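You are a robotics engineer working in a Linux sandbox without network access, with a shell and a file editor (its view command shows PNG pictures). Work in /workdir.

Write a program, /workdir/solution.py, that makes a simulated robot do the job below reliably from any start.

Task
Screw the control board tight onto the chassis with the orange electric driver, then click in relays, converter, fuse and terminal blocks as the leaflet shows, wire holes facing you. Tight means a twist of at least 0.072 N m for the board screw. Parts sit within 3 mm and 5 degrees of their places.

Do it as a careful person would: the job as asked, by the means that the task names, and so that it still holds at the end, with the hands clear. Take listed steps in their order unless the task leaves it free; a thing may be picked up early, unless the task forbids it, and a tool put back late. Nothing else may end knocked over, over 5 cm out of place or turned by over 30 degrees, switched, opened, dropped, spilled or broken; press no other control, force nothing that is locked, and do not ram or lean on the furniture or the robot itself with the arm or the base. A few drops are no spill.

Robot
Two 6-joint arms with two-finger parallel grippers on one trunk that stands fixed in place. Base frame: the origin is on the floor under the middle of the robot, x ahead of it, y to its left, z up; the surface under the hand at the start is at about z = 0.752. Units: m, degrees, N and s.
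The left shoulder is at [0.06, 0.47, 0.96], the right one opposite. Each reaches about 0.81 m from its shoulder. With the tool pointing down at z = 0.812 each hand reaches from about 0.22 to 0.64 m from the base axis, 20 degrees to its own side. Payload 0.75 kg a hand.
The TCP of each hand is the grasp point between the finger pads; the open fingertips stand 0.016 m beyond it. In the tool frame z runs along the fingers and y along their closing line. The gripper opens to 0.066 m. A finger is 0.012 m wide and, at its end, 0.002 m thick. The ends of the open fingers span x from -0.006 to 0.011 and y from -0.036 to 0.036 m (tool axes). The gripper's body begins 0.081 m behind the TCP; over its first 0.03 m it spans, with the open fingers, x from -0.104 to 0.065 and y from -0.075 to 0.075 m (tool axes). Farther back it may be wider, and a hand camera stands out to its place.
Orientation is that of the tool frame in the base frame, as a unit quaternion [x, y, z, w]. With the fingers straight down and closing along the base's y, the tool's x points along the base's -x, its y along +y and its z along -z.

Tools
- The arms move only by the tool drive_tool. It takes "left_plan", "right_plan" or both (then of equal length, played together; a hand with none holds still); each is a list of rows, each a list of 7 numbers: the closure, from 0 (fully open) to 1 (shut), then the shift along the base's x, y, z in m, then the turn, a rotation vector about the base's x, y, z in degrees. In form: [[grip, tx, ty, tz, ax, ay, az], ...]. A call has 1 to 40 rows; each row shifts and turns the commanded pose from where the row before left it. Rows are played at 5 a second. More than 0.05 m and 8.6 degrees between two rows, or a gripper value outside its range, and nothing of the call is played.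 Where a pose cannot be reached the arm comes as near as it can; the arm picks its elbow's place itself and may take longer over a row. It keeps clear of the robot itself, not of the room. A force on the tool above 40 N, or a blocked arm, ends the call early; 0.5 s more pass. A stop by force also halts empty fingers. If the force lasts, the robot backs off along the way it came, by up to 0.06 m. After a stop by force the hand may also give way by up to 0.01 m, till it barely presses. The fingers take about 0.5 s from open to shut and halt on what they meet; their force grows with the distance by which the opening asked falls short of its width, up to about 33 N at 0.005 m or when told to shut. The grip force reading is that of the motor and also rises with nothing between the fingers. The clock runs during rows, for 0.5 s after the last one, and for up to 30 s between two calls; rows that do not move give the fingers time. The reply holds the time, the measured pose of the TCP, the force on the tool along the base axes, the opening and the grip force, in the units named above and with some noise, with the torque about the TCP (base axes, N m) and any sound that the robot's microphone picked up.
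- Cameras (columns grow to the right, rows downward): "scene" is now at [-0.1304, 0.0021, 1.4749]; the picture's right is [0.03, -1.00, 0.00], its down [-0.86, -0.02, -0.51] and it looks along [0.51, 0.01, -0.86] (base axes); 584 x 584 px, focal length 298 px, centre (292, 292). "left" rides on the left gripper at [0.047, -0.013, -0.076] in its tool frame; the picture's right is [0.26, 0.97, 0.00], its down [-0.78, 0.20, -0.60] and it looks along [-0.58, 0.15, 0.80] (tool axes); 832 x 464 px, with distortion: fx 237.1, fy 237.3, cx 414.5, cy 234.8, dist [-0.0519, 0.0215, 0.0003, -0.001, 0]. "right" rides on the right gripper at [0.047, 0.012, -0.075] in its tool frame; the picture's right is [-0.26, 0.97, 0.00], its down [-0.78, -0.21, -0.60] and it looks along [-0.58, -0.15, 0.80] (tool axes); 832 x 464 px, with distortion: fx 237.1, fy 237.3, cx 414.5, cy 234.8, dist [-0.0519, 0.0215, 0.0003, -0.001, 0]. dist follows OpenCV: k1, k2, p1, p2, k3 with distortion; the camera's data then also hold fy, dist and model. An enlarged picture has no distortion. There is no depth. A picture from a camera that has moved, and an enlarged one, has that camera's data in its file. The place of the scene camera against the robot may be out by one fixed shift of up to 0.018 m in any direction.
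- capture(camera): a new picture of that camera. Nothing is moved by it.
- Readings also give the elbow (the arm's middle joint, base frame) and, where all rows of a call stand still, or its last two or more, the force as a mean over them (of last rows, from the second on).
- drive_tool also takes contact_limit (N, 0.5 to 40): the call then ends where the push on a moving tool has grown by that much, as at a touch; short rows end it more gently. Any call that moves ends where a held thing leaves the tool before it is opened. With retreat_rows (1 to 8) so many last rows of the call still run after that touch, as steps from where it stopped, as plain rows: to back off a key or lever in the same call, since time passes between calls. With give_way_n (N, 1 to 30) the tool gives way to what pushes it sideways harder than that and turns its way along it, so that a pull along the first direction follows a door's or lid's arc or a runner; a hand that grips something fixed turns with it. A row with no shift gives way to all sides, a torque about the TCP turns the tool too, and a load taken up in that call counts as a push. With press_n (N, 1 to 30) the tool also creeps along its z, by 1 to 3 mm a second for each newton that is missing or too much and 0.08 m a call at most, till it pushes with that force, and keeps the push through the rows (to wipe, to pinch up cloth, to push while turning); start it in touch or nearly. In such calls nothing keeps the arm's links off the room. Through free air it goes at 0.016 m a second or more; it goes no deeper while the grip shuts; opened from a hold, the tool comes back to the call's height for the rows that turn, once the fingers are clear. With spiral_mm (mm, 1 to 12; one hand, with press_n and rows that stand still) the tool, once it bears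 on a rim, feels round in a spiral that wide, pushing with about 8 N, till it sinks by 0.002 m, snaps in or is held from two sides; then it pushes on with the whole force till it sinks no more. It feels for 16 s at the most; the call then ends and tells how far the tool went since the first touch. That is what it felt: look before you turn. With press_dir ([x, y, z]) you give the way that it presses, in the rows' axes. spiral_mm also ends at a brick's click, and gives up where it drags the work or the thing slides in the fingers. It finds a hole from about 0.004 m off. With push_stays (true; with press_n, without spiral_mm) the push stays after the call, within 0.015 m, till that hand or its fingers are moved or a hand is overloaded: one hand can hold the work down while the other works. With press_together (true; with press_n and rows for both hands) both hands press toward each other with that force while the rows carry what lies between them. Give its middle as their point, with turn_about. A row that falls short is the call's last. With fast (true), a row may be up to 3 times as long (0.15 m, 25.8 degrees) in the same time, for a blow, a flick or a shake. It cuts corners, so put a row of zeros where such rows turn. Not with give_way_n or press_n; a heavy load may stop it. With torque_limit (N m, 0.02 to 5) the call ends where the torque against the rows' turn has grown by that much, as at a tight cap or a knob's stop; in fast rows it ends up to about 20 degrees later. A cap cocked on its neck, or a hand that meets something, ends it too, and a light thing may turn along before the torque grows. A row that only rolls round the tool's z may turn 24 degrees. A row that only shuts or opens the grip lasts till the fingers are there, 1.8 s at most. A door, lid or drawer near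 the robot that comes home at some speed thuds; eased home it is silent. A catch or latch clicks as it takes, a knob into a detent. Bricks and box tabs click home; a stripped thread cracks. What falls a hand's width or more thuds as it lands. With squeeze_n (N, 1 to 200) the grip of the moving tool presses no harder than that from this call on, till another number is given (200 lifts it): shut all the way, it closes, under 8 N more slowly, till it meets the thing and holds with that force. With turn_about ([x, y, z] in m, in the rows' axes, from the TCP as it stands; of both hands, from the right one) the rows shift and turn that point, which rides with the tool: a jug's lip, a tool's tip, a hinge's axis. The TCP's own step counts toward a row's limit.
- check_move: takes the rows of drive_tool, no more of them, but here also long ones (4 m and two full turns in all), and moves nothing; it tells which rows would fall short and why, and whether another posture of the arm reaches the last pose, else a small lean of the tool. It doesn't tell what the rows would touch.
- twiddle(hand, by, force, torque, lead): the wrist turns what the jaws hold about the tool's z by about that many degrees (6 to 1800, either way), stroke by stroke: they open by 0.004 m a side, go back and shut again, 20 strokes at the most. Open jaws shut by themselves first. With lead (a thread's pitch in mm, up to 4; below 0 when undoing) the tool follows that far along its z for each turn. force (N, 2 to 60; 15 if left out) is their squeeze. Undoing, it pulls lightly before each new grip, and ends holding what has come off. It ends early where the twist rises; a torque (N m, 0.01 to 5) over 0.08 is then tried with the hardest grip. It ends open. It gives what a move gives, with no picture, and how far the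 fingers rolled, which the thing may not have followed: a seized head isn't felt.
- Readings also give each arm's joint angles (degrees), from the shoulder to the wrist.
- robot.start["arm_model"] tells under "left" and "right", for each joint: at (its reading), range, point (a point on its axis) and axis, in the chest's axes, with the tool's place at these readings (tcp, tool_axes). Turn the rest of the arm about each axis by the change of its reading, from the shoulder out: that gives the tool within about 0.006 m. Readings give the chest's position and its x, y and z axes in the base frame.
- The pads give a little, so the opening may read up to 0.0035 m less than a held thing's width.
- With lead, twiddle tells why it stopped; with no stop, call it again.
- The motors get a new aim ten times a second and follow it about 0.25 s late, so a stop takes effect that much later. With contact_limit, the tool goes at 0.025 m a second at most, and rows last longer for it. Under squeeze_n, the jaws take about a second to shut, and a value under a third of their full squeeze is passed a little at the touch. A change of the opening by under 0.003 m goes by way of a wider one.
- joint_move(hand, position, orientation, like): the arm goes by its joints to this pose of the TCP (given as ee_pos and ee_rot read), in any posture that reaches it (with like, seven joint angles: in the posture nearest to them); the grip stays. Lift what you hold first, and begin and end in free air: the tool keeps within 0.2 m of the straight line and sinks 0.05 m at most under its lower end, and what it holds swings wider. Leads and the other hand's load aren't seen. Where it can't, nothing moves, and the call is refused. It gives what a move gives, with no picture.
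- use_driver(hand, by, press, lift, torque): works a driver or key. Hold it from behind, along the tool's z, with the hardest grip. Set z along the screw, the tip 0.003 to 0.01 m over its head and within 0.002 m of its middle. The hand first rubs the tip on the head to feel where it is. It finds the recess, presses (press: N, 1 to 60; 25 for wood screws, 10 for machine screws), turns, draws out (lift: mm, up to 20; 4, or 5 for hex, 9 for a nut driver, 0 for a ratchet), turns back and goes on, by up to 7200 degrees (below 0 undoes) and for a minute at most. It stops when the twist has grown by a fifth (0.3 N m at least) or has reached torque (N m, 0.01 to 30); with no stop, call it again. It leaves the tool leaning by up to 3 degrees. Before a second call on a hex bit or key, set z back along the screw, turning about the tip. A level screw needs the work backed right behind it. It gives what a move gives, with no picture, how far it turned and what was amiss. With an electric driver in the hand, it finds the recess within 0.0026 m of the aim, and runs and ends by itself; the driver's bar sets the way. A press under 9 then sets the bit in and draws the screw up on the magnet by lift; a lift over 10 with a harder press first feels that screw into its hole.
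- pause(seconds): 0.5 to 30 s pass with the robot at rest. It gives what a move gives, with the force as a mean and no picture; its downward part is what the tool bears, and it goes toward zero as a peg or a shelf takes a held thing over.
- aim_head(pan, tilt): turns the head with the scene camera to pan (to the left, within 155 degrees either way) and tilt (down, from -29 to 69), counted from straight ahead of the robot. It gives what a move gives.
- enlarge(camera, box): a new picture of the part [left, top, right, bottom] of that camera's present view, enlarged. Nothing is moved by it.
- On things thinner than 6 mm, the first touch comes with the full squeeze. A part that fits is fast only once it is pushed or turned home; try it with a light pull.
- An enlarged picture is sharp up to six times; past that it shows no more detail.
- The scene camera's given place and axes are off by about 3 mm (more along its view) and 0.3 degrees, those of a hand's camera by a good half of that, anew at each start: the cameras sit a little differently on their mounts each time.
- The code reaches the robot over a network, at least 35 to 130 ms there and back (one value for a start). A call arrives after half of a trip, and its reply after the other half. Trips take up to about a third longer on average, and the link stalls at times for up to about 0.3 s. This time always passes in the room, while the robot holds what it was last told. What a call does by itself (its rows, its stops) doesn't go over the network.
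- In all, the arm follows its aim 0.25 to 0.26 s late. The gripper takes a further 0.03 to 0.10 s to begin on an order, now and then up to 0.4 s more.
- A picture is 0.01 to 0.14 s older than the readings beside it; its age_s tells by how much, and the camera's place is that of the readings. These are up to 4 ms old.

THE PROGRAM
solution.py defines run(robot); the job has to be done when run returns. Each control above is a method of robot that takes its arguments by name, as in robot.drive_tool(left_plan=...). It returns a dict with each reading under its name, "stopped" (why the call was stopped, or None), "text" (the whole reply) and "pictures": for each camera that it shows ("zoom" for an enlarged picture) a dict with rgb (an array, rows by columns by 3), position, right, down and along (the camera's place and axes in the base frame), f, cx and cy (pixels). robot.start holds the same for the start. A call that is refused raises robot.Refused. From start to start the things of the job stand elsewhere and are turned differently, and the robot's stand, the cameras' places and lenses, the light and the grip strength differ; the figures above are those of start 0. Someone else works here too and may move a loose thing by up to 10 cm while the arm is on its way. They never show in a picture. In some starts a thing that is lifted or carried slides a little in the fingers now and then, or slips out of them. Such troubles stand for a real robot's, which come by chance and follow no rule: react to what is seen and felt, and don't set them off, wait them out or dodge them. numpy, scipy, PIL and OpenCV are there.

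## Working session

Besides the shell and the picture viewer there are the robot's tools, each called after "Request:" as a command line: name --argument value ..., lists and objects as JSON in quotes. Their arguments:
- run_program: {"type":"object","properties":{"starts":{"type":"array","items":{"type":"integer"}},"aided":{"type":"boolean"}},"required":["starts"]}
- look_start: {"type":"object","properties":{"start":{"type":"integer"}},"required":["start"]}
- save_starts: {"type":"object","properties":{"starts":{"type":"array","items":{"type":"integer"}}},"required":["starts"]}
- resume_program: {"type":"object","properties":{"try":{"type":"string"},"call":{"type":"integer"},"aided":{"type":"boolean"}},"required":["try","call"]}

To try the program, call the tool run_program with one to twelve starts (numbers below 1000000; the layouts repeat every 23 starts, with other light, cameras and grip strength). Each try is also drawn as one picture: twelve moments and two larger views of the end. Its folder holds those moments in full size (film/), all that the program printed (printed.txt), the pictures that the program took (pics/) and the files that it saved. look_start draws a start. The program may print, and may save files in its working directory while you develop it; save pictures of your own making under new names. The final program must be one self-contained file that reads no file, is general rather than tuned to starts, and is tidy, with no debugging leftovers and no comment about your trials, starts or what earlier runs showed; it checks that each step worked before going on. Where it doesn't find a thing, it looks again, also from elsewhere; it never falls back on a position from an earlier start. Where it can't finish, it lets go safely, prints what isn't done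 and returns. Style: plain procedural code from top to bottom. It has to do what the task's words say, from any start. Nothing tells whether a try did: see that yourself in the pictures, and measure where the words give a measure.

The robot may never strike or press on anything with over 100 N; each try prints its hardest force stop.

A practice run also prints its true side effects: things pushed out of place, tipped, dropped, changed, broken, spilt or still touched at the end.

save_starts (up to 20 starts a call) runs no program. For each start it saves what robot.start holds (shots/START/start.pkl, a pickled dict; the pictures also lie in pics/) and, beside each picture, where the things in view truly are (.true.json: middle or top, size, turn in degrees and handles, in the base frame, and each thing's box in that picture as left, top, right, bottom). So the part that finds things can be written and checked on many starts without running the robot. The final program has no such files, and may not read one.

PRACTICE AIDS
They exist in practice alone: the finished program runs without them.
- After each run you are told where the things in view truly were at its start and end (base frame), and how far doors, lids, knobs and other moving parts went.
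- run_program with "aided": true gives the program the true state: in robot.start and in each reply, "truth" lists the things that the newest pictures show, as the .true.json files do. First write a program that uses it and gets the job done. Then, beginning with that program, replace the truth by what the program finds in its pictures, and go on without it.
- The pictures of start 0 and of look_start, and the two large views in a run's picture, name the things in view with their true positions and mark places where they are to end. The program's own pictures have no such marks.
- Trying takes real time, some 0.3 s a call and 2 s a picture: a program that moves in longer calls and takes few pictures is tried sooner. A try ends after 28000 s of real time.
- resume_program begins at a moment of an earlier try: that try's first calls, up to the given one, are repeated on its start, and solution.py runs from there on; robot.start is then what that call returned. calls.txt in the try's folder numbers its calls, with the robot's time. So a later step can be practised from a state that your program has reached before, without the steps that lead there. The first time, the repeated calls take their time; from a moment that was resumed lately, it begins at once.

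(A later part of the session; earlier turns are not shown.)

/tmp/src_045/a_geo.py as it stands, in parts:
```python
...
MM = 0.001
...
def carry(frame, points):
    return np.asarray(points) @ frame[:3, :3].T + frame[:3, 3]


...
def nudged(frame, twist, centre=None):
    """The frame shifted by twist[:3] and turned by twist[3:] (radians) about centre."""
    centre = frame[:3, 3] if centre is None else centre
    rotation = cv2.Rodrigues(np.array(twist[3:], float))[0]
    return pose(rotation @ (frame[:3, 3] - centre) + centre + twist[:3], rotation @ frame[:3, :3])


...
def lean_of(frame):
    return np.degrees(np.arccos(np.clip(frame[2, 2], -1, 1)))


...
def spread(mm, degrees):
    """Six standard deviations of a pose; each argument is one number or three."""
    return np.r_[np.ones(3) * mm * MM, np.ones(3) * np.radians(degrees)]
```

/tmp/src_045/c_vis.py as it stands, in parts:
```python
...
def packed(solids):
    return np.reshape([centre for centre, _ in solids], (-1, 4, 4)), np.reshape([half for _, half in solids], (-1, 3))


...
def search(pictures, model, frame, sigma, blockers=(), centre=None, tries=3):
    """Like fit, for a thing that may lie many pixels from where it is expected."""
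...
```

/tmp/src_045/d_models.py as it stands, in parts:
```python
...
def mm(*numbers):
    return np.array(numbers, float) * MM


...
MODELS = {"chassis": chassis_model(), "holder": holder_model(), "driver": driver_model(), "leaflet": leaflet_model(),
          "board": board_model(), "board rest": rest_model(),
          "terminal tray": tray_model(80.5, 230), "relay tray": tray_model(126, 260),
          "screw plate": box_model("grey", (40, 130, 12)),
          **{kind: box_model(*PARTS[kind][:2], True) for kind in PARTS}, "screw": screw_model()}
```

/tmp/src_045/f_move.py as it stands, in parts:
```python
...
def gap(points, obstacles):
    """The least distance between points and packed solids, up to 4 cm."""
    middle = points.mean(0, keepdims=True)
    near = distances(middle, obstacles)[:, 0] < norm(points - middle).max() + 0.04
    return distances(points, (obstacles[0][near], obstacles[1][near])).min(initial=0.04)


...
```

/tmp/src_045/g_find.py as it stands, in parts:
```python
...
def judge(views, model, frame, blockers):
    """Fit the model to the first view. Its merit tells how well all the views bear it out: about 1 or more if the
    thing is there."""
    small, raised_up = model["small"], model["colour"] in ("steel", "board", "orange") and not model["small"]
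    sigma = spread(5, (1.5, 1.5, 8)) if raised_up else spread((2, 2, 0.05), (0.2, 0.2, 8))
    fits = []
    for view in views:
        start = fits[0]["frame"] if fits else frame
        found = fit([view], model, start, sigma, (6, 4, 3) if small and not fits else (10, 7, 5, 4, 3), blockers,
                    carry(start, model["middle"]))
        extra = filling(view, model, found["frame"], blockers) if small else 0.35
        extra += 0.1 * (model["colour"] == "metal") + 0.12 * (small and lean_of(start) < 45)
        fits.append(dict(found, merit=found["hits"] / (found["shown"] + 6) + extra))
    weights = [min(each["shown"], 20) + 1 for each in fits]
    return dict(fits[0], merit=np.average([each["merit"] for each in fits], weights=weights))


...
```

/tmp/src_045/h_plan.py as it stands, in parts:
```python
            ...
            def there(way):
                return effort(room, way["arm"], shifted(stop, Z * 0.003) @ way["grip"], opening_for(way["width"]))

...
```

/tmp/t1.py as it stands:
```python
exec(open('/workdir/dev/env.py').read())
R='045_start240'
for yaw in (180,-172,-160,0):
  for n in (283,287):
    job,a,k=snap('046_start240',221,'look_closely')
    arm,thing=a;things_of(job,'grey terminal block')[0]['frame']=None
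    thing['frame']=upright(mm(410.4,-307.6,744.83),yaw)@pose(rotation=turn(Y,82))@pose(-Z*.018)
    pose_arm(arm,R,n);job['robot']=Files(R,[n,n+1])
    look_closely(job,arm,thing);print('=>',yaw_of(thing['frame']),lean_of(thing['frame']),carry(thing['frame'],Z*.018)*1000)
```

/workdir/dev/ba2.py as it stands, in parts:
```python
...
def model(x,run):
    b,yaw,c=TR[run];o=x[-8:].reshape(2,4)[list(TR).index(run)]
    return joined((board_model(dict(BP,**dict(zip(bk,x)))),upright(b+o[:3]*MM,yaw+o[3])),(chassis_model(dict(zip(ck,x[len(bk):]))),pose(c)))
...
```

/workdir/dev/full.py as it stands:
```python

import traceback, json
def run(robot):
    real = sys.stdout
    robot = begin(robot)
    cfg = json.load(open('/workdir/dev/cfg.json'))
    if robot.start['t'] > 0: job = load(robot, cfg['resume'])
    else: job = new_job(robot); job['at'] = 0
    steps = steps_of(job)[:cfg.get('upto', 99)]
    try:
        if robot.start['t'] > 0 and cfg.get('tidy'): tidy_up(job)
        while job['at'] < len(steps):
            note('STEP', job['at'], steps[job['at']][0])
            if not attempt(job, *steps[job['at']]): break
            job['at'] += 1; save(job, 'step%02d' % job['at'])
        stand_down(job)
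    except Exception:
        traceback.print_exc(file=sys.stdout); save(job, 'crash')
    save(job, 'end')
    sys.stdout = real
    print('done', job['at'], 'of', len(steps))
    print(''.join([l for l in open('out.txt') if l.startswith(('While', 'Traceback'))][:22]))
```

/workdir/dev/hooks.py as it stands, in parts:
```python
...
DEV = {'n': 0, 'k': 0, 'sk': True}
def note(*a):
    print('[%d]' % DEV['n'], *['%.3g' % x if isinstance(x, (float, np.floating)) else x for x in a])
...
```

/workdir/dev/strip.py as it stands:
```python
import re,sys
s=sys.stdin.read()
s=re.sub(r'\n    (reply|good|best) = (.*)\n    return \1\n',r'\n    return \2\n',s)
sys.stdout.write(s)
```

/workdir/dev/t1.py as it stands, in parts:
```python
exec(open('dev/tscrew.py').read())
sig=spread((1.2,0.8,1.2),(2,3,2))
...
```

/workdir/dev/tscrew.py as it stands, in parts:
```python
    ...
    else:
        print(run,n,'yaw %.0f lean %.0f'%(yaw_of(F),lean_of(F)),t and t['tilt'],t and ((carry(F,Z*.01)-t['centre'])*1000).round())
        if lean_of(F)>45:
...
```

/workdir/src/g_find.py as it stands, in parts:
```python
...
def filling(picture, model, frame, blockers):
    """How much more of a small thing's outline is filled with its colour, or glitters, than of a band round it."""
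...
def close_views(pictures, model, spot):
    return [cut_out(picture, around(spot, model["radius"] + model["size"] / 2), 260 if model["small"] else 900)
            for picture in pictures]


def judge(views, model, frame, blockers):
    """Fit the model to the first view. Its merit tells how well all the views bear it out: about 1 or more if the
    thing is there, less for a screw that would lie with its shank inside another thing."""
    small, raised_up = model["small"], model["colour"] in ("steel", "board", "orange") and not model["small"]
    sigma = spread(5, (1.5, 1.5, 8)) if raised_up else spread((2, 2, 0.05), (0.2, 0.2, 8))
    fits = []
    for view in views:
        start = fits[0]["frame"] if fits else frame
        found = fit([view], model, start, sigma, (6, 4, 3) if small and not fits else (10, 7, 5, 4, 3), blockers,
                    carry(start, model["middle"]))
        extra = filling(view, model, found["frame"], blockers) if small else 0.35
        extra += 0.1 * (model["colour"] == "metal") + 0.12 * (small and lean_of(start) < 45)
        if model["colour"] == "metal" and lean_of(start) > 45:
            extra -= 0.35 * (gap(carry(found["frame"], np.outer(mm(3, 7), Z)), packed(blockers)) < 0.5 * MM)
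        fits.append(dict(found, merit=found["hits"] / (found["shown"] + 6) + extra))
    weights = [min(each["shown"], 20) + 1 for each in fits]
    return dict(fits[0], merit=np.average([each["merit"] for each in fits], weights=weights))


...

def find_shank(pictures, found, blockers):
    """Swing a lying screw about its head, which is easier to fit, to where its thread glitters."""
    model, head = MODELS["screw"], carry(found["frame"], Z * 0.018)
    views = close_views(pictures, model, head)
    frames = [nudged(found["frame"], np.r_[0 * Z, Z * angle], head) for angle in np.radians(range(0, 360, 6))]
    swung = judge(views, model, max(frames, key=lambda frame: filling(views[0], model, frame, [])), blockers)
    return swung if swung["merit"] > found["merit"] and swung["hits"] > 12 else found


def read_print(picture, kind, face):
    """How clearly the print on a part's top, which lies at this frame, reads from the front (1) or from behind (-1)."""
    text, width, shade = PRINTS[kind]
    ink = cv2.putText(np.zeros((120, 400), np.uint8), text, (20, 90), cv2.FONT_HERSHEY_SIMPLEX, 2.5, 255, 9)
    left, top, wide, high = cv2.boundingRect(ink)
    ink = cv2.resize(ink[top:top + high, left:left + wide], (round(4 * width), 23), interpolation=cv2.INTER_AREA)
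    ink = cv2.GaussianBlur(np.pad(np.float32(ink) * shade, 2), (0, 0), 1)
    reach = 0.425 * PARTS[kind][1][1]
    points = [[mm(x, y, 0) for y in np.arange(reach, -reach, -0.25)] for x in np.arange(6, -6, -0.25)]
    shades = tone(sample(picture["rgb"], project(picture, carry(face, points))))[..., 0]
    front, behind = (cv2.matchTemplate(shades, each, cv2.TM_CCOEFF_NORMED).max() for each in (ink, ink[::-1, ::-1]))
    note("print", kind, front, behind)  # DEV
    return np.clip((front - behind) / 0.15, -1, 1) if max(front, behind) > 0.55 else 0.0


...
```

```bash
cd /workdir && python3 - <<'E'
import sys
sys.path.insert(0,'dev'); from sub import *
sub('src/g_find.py','''    thing is there, less for a screw that would lie with its shank inside another thing."""
''','''    thing is there."""
''')
sub('src/g_find.py','''        if model["colour"] == "metal" and lean_of(start) > 45:
            extra -= 0.35 * (gap(carry(found["frame"], np.outer(mm(3, 7), Z)), packed(blockers)) < 0.5 * MM)
''','')
sub('src/g_find.py','''    swung = judge(views, model, max(frames, key=lambda frame: filling(views[0], model, frame, [])), blockers)
    return swung if swung["merit"] > found["merit"] and swung["hits"] > 12 else found
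''','''    fillings = [filling(views[0], model, frame, []) for frame in frames]
    swung = judge(views, model, frames[np.argmax(fillings)], blockers)
    note("shank", np.argmax(fillings) * 6, fillings[0], max(fillings), found["merit"], swung["merit"], swung["hits"])  # DEV
    better = swung["merit"] + max(fillings) > found["merit"] + fillings[0]
    return swung if better and swung["hits"] > 12 else found
''')
s=open('dev/tscrew.py').read()
s=s.replace("t and t['tilt'],t and ((carry(F,Z*.01)-t['centre'])*1000).round())","t and t['tilt'],t and ((carry(F,Z*.01)-t['centre'])*1000).round(),*re.findall('shank.*',o.getvalue()))")
open('dev/tscrew.py','w').write(s)
E
python3 /tmp/t1.py | grep -v other;  time python3 dev/tscrew.py a > /tmp/after.txt; grep shank /tmp/after.txt
```

```text
[221] close screw 29 43 1.16 [ 0.29  0.11 -0.17  0.   -0.    1.1 ]
[221] shank 180 0.431 0.478 1.16 0.892 26
=> -178.8997597221919 82.00389062369695 [ 410.69 -307.6   744.66]
[221] close screw 28 40 1.25 [-0.23 -0.07 -0.03  0.    0.01  0.87]
[221] shank 186 0.484 0.62 1.25 0.885 24
=> -179.1302513293065 81.99265714332016 [ 410.17 -307.76  744.8 ]
[221] close screw 31 44 1.2 [ 0.44 -0.45 -0.26 -0.01 -0.03 -4.57]
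[221] shank 180 0.462 0.495 1.2 0.788 17
=> -176.5590136216328 82.03106142531776 [ 410.79 -307.57  744.57]
[221] close screw 29 42 1.23 [-0.01 -0.87 -0.13 -0.01 -0.03 -6.66]
[221] shank 186 0.456 0.594 1.23 0.89 25
=> -178.653217614992 82.02491312825804 [ 410.33 -307.78  744.69]
[221] close screw 25 51 0.961 [-0.19 -0.23  0.15 -0.01  0.03 -0.74]
[221] shank 180 0.456 0.502 1.23 0.756 15
=> -176.10497695583348 82.02303387051406 [ 410.42 -307.57  744.83]
[221] close screw 28 51 1.06 [-0.73 -0.37  0.2  -0.01  0.03 -0.25]
[221] shank 186 0.481 0.614 1.28 1.06 36
=> -179.01892376784298 81.99747283234528 [ 410.06 -307.78  744.84]
[221] close screw 31 88 0.805 [ 1.82  0.53  0.16  0.03  0.03 -6.49]
[221] shank 180 0.411 0.488 1.23 0.898 25
=> -174.95855477319284 82.01522756301145 [ 410.44 -307.59  744.83]
[221] close screw 42 89 1.19 [ 0.87 -0.47  0.42 -0.01 -0.09  3.47]
[221] shank 0 0.702 0.702 1.19 1.22 42
=> 3.9946798935358787 81.90334784521622 [ 411.26 -307.69  745.26]
031_start112 91 yaw 55 lean 82 81 [4. 1. 1.] shank 0 0.695 0.695 1.15 1.11 36
031_start112 95 yaw 52 lean 82 81 [5. 1. 0.] shank 354 0.629 0.797 1.23 1.2 31
031_start117 224 yaw -3 lean 82 81 [ 5. -3.  1.] shank 354 0.672 0.747 1.27 1.29 50
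031_start117 228 yaw -3 lean 82 81 [ 5. -3.  1.] shank 354 0.652 0.719 1.29 1.28 53
032_start102 258 yaw -9 lean 82 81 [-2.  6.  1.] shank 0 0.724 0.724 1.15 1.1 24
032_start117 44 yaw -2 lean 82 81 [ 2. -5.  0.] shank 354 0.629 0.67 1.07 1.02 34
032_start117 212 yaw -5 lean 82 81 [ 6. -5.  1.] shank 354 0.67 0.757 1.25 1.21 40
032_start117 466 yaw 23 lean 82 81 [ 5. -4.  1.] shank 354 0.812 0.835 1.14 1.13 20
032_start125 62 yaw -5 lean 82 81 [ 0. -1.  1.] shank 0 0.719 0.719 1.19 1.23 33
032_start125 168 yaw -6 lean 82 81 [ 0. -1.  1.] shank 0 0.725 0.725 1.18 1.16 34
032_start126 112 yaw -58 lean 82 81 [2. 2. 1.] shank 0 0.776 0.776 1.21 1.21 23
032_start126 159 yaw -58 lean 82 81 [3. 1. 1.] shank 0 0.78 0.78 1.24 1.22 27
036_start140 38 yaw 2 lean 82 81 [-2.  2.  1.] shank 354 0.68 0.756 1.13 1.14 37
036_start140 166 yaw -2 lean 82 81 [0. 2. 1.] shank 354 0.699 0.767 1.27 1.22 49
036_start148 68 yaw -11 lean 82 81 [-5. -5.  1.] shank 6 0.7 0.735 1.16 1.09 27
036_start148 217 yaw -6 lean 82 81 [-5. -5.  1.] shank 0 0.803 0.803 1.14 1.16 28
037_start144 206 yaw 174 lean 82 81 [-10.  -0.   1.] shank 6 0.647 0.672 1.25 1.2 29
037_start144 210 yaw 171 lean 82 81 [-10.  -1.   1.] shank 0 0.694 0.694 1.24 1.19 29
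037_start144 264 yaw -172 lean 82 81 [-11.  -1.   1.] shank 0 0.547 0.547 1.13 1.08 33
037_start144 268 yaw 6 lean 82 81 [-10.   1.   1.] shank 0 0.583 0.583 1.2 1.19 33
037_start144 374 yaw 180 lean 82 81 [-10.   0.   1.] shank 0 0.613 0.613 1.27 1.3 32
037_start144 378 yaw -179 lean 82 81 [-10.  -1.   1.] shank 0 0.627 0.627 1.12 1.1 19
037_start144 401 yaw 171 lean 82 81 [-10.  -1.   1.] shank 0 0.725 0.725 1.23 1.23 26
037_start144 405 yaw 170 lean 82 81 [-10.  -1.   0.] shank 0 0.658 0.658 1.28 1.29 31
037_start151 260 yaw -94 lean 82 None None shank 6 0.228 0.24 0.854 0.832 24
037_start151 264 yaw 8 lean 82 None None shank 96 0.304 0.416 0.785 0.81 36
037_start151 425 yaw -173 lean 82 None None shank 0 0.289 0.289 0.872 0.825 15
037_start151 429 yaw -174 lean 82 None None shank 192 0.147 0.172 0.803 0.444 12
037_start152 208 yaw 100 lean 82 81 [1. 3. 1.] shank 6 0.571 0.624 1.24 1.21 20
037_start152 212 yaw 110 lean 82 81 [2. 3. 1.] shank 18 0.528 0.62 1.23 1.17 17
037_start152 228 yaw 98 lean 82 81 [1. 2. 1.] shank 18 0.519 0.636 1.4 1.31 19
037_start152 232 yaw 89 lean 82 81 [2. 1. 1.] shank 18 0.55 0.628 1.34 1.24 22
037_start152 344 yaw 100 lean 82 81 [0. 3. 1.] shank 6 0.549 0.635 1.27 1.25 17
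037_start152 348 yaw 100 lean 82 81 [1. 3. 1.] shank 12 0.55 0.642 1.26 1.3 20
037_start152 387 yaw 102 lean 82 81 [4. 2. 1.] shank 18 0.543 0.653 1.32 1.28 19
037_start152 391 yaw 98 lean 82 81 [3. 2. 1.] shank 18 0.534 0.635 1.35 1.27 17
037_start153 138 yaw -134 lean 82 81 [4. 5. 1.] shank 0 0.882 0.882 1.36 1.31 29
037_start153 143 yaw -133 lean 82 81 [3. 6. 0.] shank 354 0.803 0.86 1.24 1.25 35
037_start154 121 yaw -106 lean 82 81 [10. -2.  1.] shank 354 0.563 0.626 1.14 1.09 22
037_start154 227 yaw -93 lean 82 81 [11. -1.  1.] shank 6 0.585 0.676 1.09 1.11 28
037_start154 232 yaw -95 lean 82 81 [10. -1.  1.] shank 0 0.78 0.78 1.28 1.23 40
037_start154 252 yaw -94 lean 82 81 [10. -1.  2.] shank 0 0.768 0.768 1.28 1.32 47
037_start154 272 yaw -94 lean 82 81 [10. -2.  3.] shank 0 0.747 0.747 1.29 1.14 41
037_start154 293 yaw -94 lean 81 81 [10. -2.  3.] shank 0 0.792 0.792 1.09 1.17 47
037_start154 320 yaw -101 lean 82 81 [10. -1.  1.] shank 354 0.56 0.663 1.09 1.14 28
037_start154 324 yaw -92 lean 82 81 [ 9. -2.  0.] shank 354 0.601 0.653 1.2 1.25 41
037_start154 346 yaw -100 lean 82 81 [ 8. -0.  1.] shank 0 0.752 0.752 1.17 1.13 42
037_start155 40 yaw 176 lean 82 81 [ -2. -11.   1.] shank 0 0.536 0.536 0.952 0.896 33
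037_start155 76 yaw -8 lean 82 81 [-3. -9.  1.] shank 6 0.625 0.651 0.957 0.979 21
037_start155 140 yaw 175 lean 82 81 [ -7. -11.   1.] shank 6 0.569 0.587 1.11 1.07 35
037_start155 254 yaw 173 lean 82 81 [-6. -9.  1.] shank 6 0.791 0.844 1.3 1.34 49
037_start156 130 yaw 167 lean 82 81 [-4. -3.  1.] shank 6 0.569 0.61 1.12 1.08 26
037_start156 320 yaw 165 lean 82 81 [-3. -4.  1.] shank 0 0.817 0.817 1.3 1.3 35
040_start163 40 yaw -1 lean 82 81 [-3. -2.  1.] shank 354 0.694 0.744 1.18 1.2 36
040_start163 175 yaw -5 lean 82 81 [-2. -2.  1.] shank 354 0.678 0.75 1.27 1.2 42
040_start171 71 yaw -6 lean 82 81 [-1.  5.  1.] shank 6 0.616 0.71 1.18 1.17 25
040_start171 216 yaw -10 lean 82 81 [-1.  5.  1.] shank 348 0.6 0.774 1.02 1.07 24
040_start171 238 yaw 3 lean 82 81 [-1.  5.  1.] shank 6 0.819 0.862 1.25 1.27 32
040_start172 94 yaw -47 lean 82 81 [ 6. -2.  1.] shank 6 0.711 0.858 1.1 1.08 27
040_start172 142 yaw -50 lean 82 81 [ 5. -2.  1.] shank 6 0.81 0.867 1.3 1.27 27
041_start178 40 yaw 173 lean 82 81 [ 4. -1.  1.] shank 0 0.715 0.715 1.02 1.06 29
041_start178 220 yaw 175 lean 82 81 [-1.  0.  0.] shank 0 0.793 0.793 1.39 1.36 37
041_start183 101 yaw -122 lean 82 81 [2. 4. 1.] shank 0 0.757 0.757 1.21 1.19 30
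041_start183 219 yaw -118 lean 82 81 [2. 3. 1.] shank 0 0.744 0.744 1.38 1.35 40
041_start186 40 yaw 1 lean 82 81 [ 2. -3.  0.] shank 354 0.656 0.72 1.06 1.06 35
041_start186 193 yaw -3 lean 82 81 [ 4. -4.  1.] shank 354 0.661 0.707 1.28 1.22 49
042_start194 67 yaw -8 lean 82 81 [-1.  1.  1.] shank 6 0.682 0.71 1.16 1.12 26
042_start194 326 yaw 0 lean 82 81 [-1. -1.  1.] shank 6 0.714 0.743 1.04 1.04 33
044_start217 76 yaw -3 lean 82 81 [ 3. -3.  1.] shank 6 0.549 0.668 1.1 1.15 30
044_start217 239 yaw -9 lean 82 81 [ 3. -3.  1.] shank 0 0.718 0.718 1.04 1.04 27
044_start224 40 yaw 174 lean 82 81 [ 5. -9.  1.] shank 0 0.598 0.598 1.03 1.05 29
044_start224 135 yaw 70 lean 82 81 [ 2. -6.  1.] shank 348 0.626 0.759 1.23 1.21 34
044_start224 139 yaw 81 lean 82 81 [ 3. -5.  0.] shank 6 0.697 0.714 1.3 1.27 23
044_start224 242 yaw 177 lean 82 81 [ 4. -7.  1.] shank 6 0.702 0.707 1.14 1.19 27
044_start232 40 yaw 1 lean 82 81 [0. 6. 1.] shank 354 0.638 0.749 1.25 1.31 43
044_start232 193 yaw -2 lean 82 81 [-0.  5.  1.] shank 354 0.706 0.757 1.29 1.28 50
046_start240 71 yaw -10 lean 82 81 [1. 0. 1.] shank 6 0.606 0.673 1.07 0.988 22
046_start240 221 yaw -11 lean 82 81 [1. 1. 1.] shank 6 0.757 0.773 1.1 1.02 22
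real	2m24.932s
user	2m18.296s
sys	0m3.415s
```

```bash
cd /workdir && python3 - <<'E'
import re
s=open('src/g_find.py').read()
a=s.index('def find_shank');b=s.index('def read_print')
s=s[:a]+'''def find_shank(pictures, found, blockers):
    """A lying screw's head fits either way round. If the thread glitters on another side of it, fit the screw there."""
    model, head = MODELS["screw"], carry(found["frame"], Z * 0.018)
    views = close_views(pictures, model, head)
    frames = [nudged(found["frame"], np.r_[0 * Z, Z * angle], head) for angle in np.radians(range(0, 360, 6))]
    frame = max(frames, key=lambda frame: filling(views[0], model, frame, []))
    if frame[:3, 2] @ found["frame"][:3, 2] > 0.7:
        return found
    start = search(views[:1], model, frame, spread((2, 2, 0.05), (0.2, 0.2, 6)), blockers, head)
    swung = judge(views, model, start["frame"], blockers)
    note("shank", found["merit"], swung["merit"], swung["hits"])  # DEV
    return dict(swung, merit=found["merit"]) if swung["hits"] > 12 else found


'''+s[b:]
open('src/g_find.py','w').write(s)
E
python3 /tmp/t1.py | grep -v other; grep -n "def search" -A22 src/*.py
```

```text
[221] close screw 29 43 1.16 [ 0.29  0.11 -0.17  0.   -0.    1.1 ]
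[221] shank 1.16 0.761 31
=> -6.349946203290493 82.01188035804172 [ 412.69 -307.75  744.66]
[221] close screw 28 40 1.25 [-0.23 -0.07 -0.03  0.    0.01  0.87]
[221] shank 1.25 1.18 41
=> 3.288422708295774 81.97878006989596 [ 412.   -307.73  744.8 ]
[221] close screw 31 44 1.2 [ 0.44 -0.45 -0.26 -0.01 -0.03 -4.57]
[221] shank 1.2 0.913 26
=> -0.26147072322891224 82.03528083720661 [ 412.9  -307.68  744.57]
[221] close screw 29 42 1.23 [-0.01 -0.87 -0.13 -0.01 -0.03 -6.66]
[221] shank 1.23 1.17 42
=> 3.6311752059612474 82.01212815770674 [ 412.22 -307.71  744.7 ]
[221] close screw 25 51 0.961 [-0.19 -0.23  0.15 -0.01  0.03 -0.74]
[221] shank 1.23 0.773 31
=> -6.41715142731826 82.03097578657078 [ 412.43 -307.74  744.83]
[221] close screw 28 51 1.06 [-0.73 -0.37  0.2  -0.01  0.03 -0.25]
[221] shank 1.28 1.21 44
=> 3.406921380243804 81.96759985306595 [ 411.93 -307.72  744.84]
[221] close screw 31 88 0.805 [ 1.82  0.53  0.16  0.03  0.03 -6.49]
[221] shank 1.23 0.787 31
=> -6.454692253995185 82.02358286398209 [ 412.43 -307.75  744.83]
[221] close screw 42 89 1.19 [ 0.87 -0.47  0.42 -0.01 -0.09  3.47]
=> 3.453433868668075 81.909265636271 [ 411.26 -307.71  745.26]
src/c_vis.py:247:def search(pictures, model, frame, sigma, blockers=(), centre=None, tries=3):
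src/c_vis.py-248-    """Like fit, for a thing that may lie many pixels from where it is expected."""
src/c_vis.py-249-    centre = frame[:3, 3] if centre is None else centre
src/c_vis.py-250-    twists = np.vstack([np.zeros(6), np.random.default_rng(0).normal(size=(3000, 6)) * sigma * 1.2])
src/c_vis.py-251-    frames = np.tile(np.eye(4), (len(twists), 1, 1))
src/c_vis.py-252-    frames[:, :3, :3] = Rotation.from_rotvec(twists[:, 3:]).as_matrix()
src/c_vis.py-253-    frames[:, :3, 3] = centre + twists[:, :3]
src/c_vis.py-254-    frames = frames @ shifted(frame, -centre)
src/c_vis.py-255-    scores, widest = np.zeros(len(frames)), 2
src/c_vis.py-256-    for picture in pictures:
src/c_vis.py-257-        shown = model["edges"][visible_edges(picture, model, frame, blockers)[0][::5], AT]
src/c_vis.py-258-        if len(shown):
src/c_vis.py-259-            pixels = np.array([project(picture, carry(other, shown)) for other in frames[:20]])
src/c_vis.py-260-            blur = int(np.clip(np.median(norm(pixels - pixels[0])) / 3.5, 2, 9))
src/c_vis.py-261-            scores += rank_frames(picture, model, frames, blur, blockers)
src/c_vis.py-262-            widest = max(widest, blur)
src/c_vis.py-263-    reaches = (2 * widest + 2, widest + 4, widest + 2, 4, 3)
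src/c_vis.py-264-    fits = [fit(pictures, model, frames[i], sigma, reaches, blockers, centre, frame)
src/c_vis.py-265-            for i in {0, *np.argsort(-scores)[:tries]}]
src/c_vis.py-266-    return max(fits, key=lambda found: found["score"])
```

```bash
cd /workdir && echo '{}' > dev/cfg.json && ./build.sh dev/full.py && cat build.sh final.sh && df -h /workdir | tail -1 && du -sh runs
```

```text
#!/bin/bash
# build.sh <dev script>: development build
cd /workdir && cat src/[a-z]_*.py dev/hooks.py "$@" > solution.py && python3 -c "import ast;ast.parse(open('solution.py').read())" && python3 -c "exec(open('solution.py').read())"
#!/bin/bash
cd /workdir && cat src/[a-z]_*.py | grep -v '# DEV$' | python3 dev/strip.py > solution.py && python3 -c "exec(open('solution.py').read())" && wc -l solution.py && awk 'length>120{print FILENAME": "FNR": "length}' solution.py
/dev/vda        252G   31G   51G  38% /
29G	runs
```

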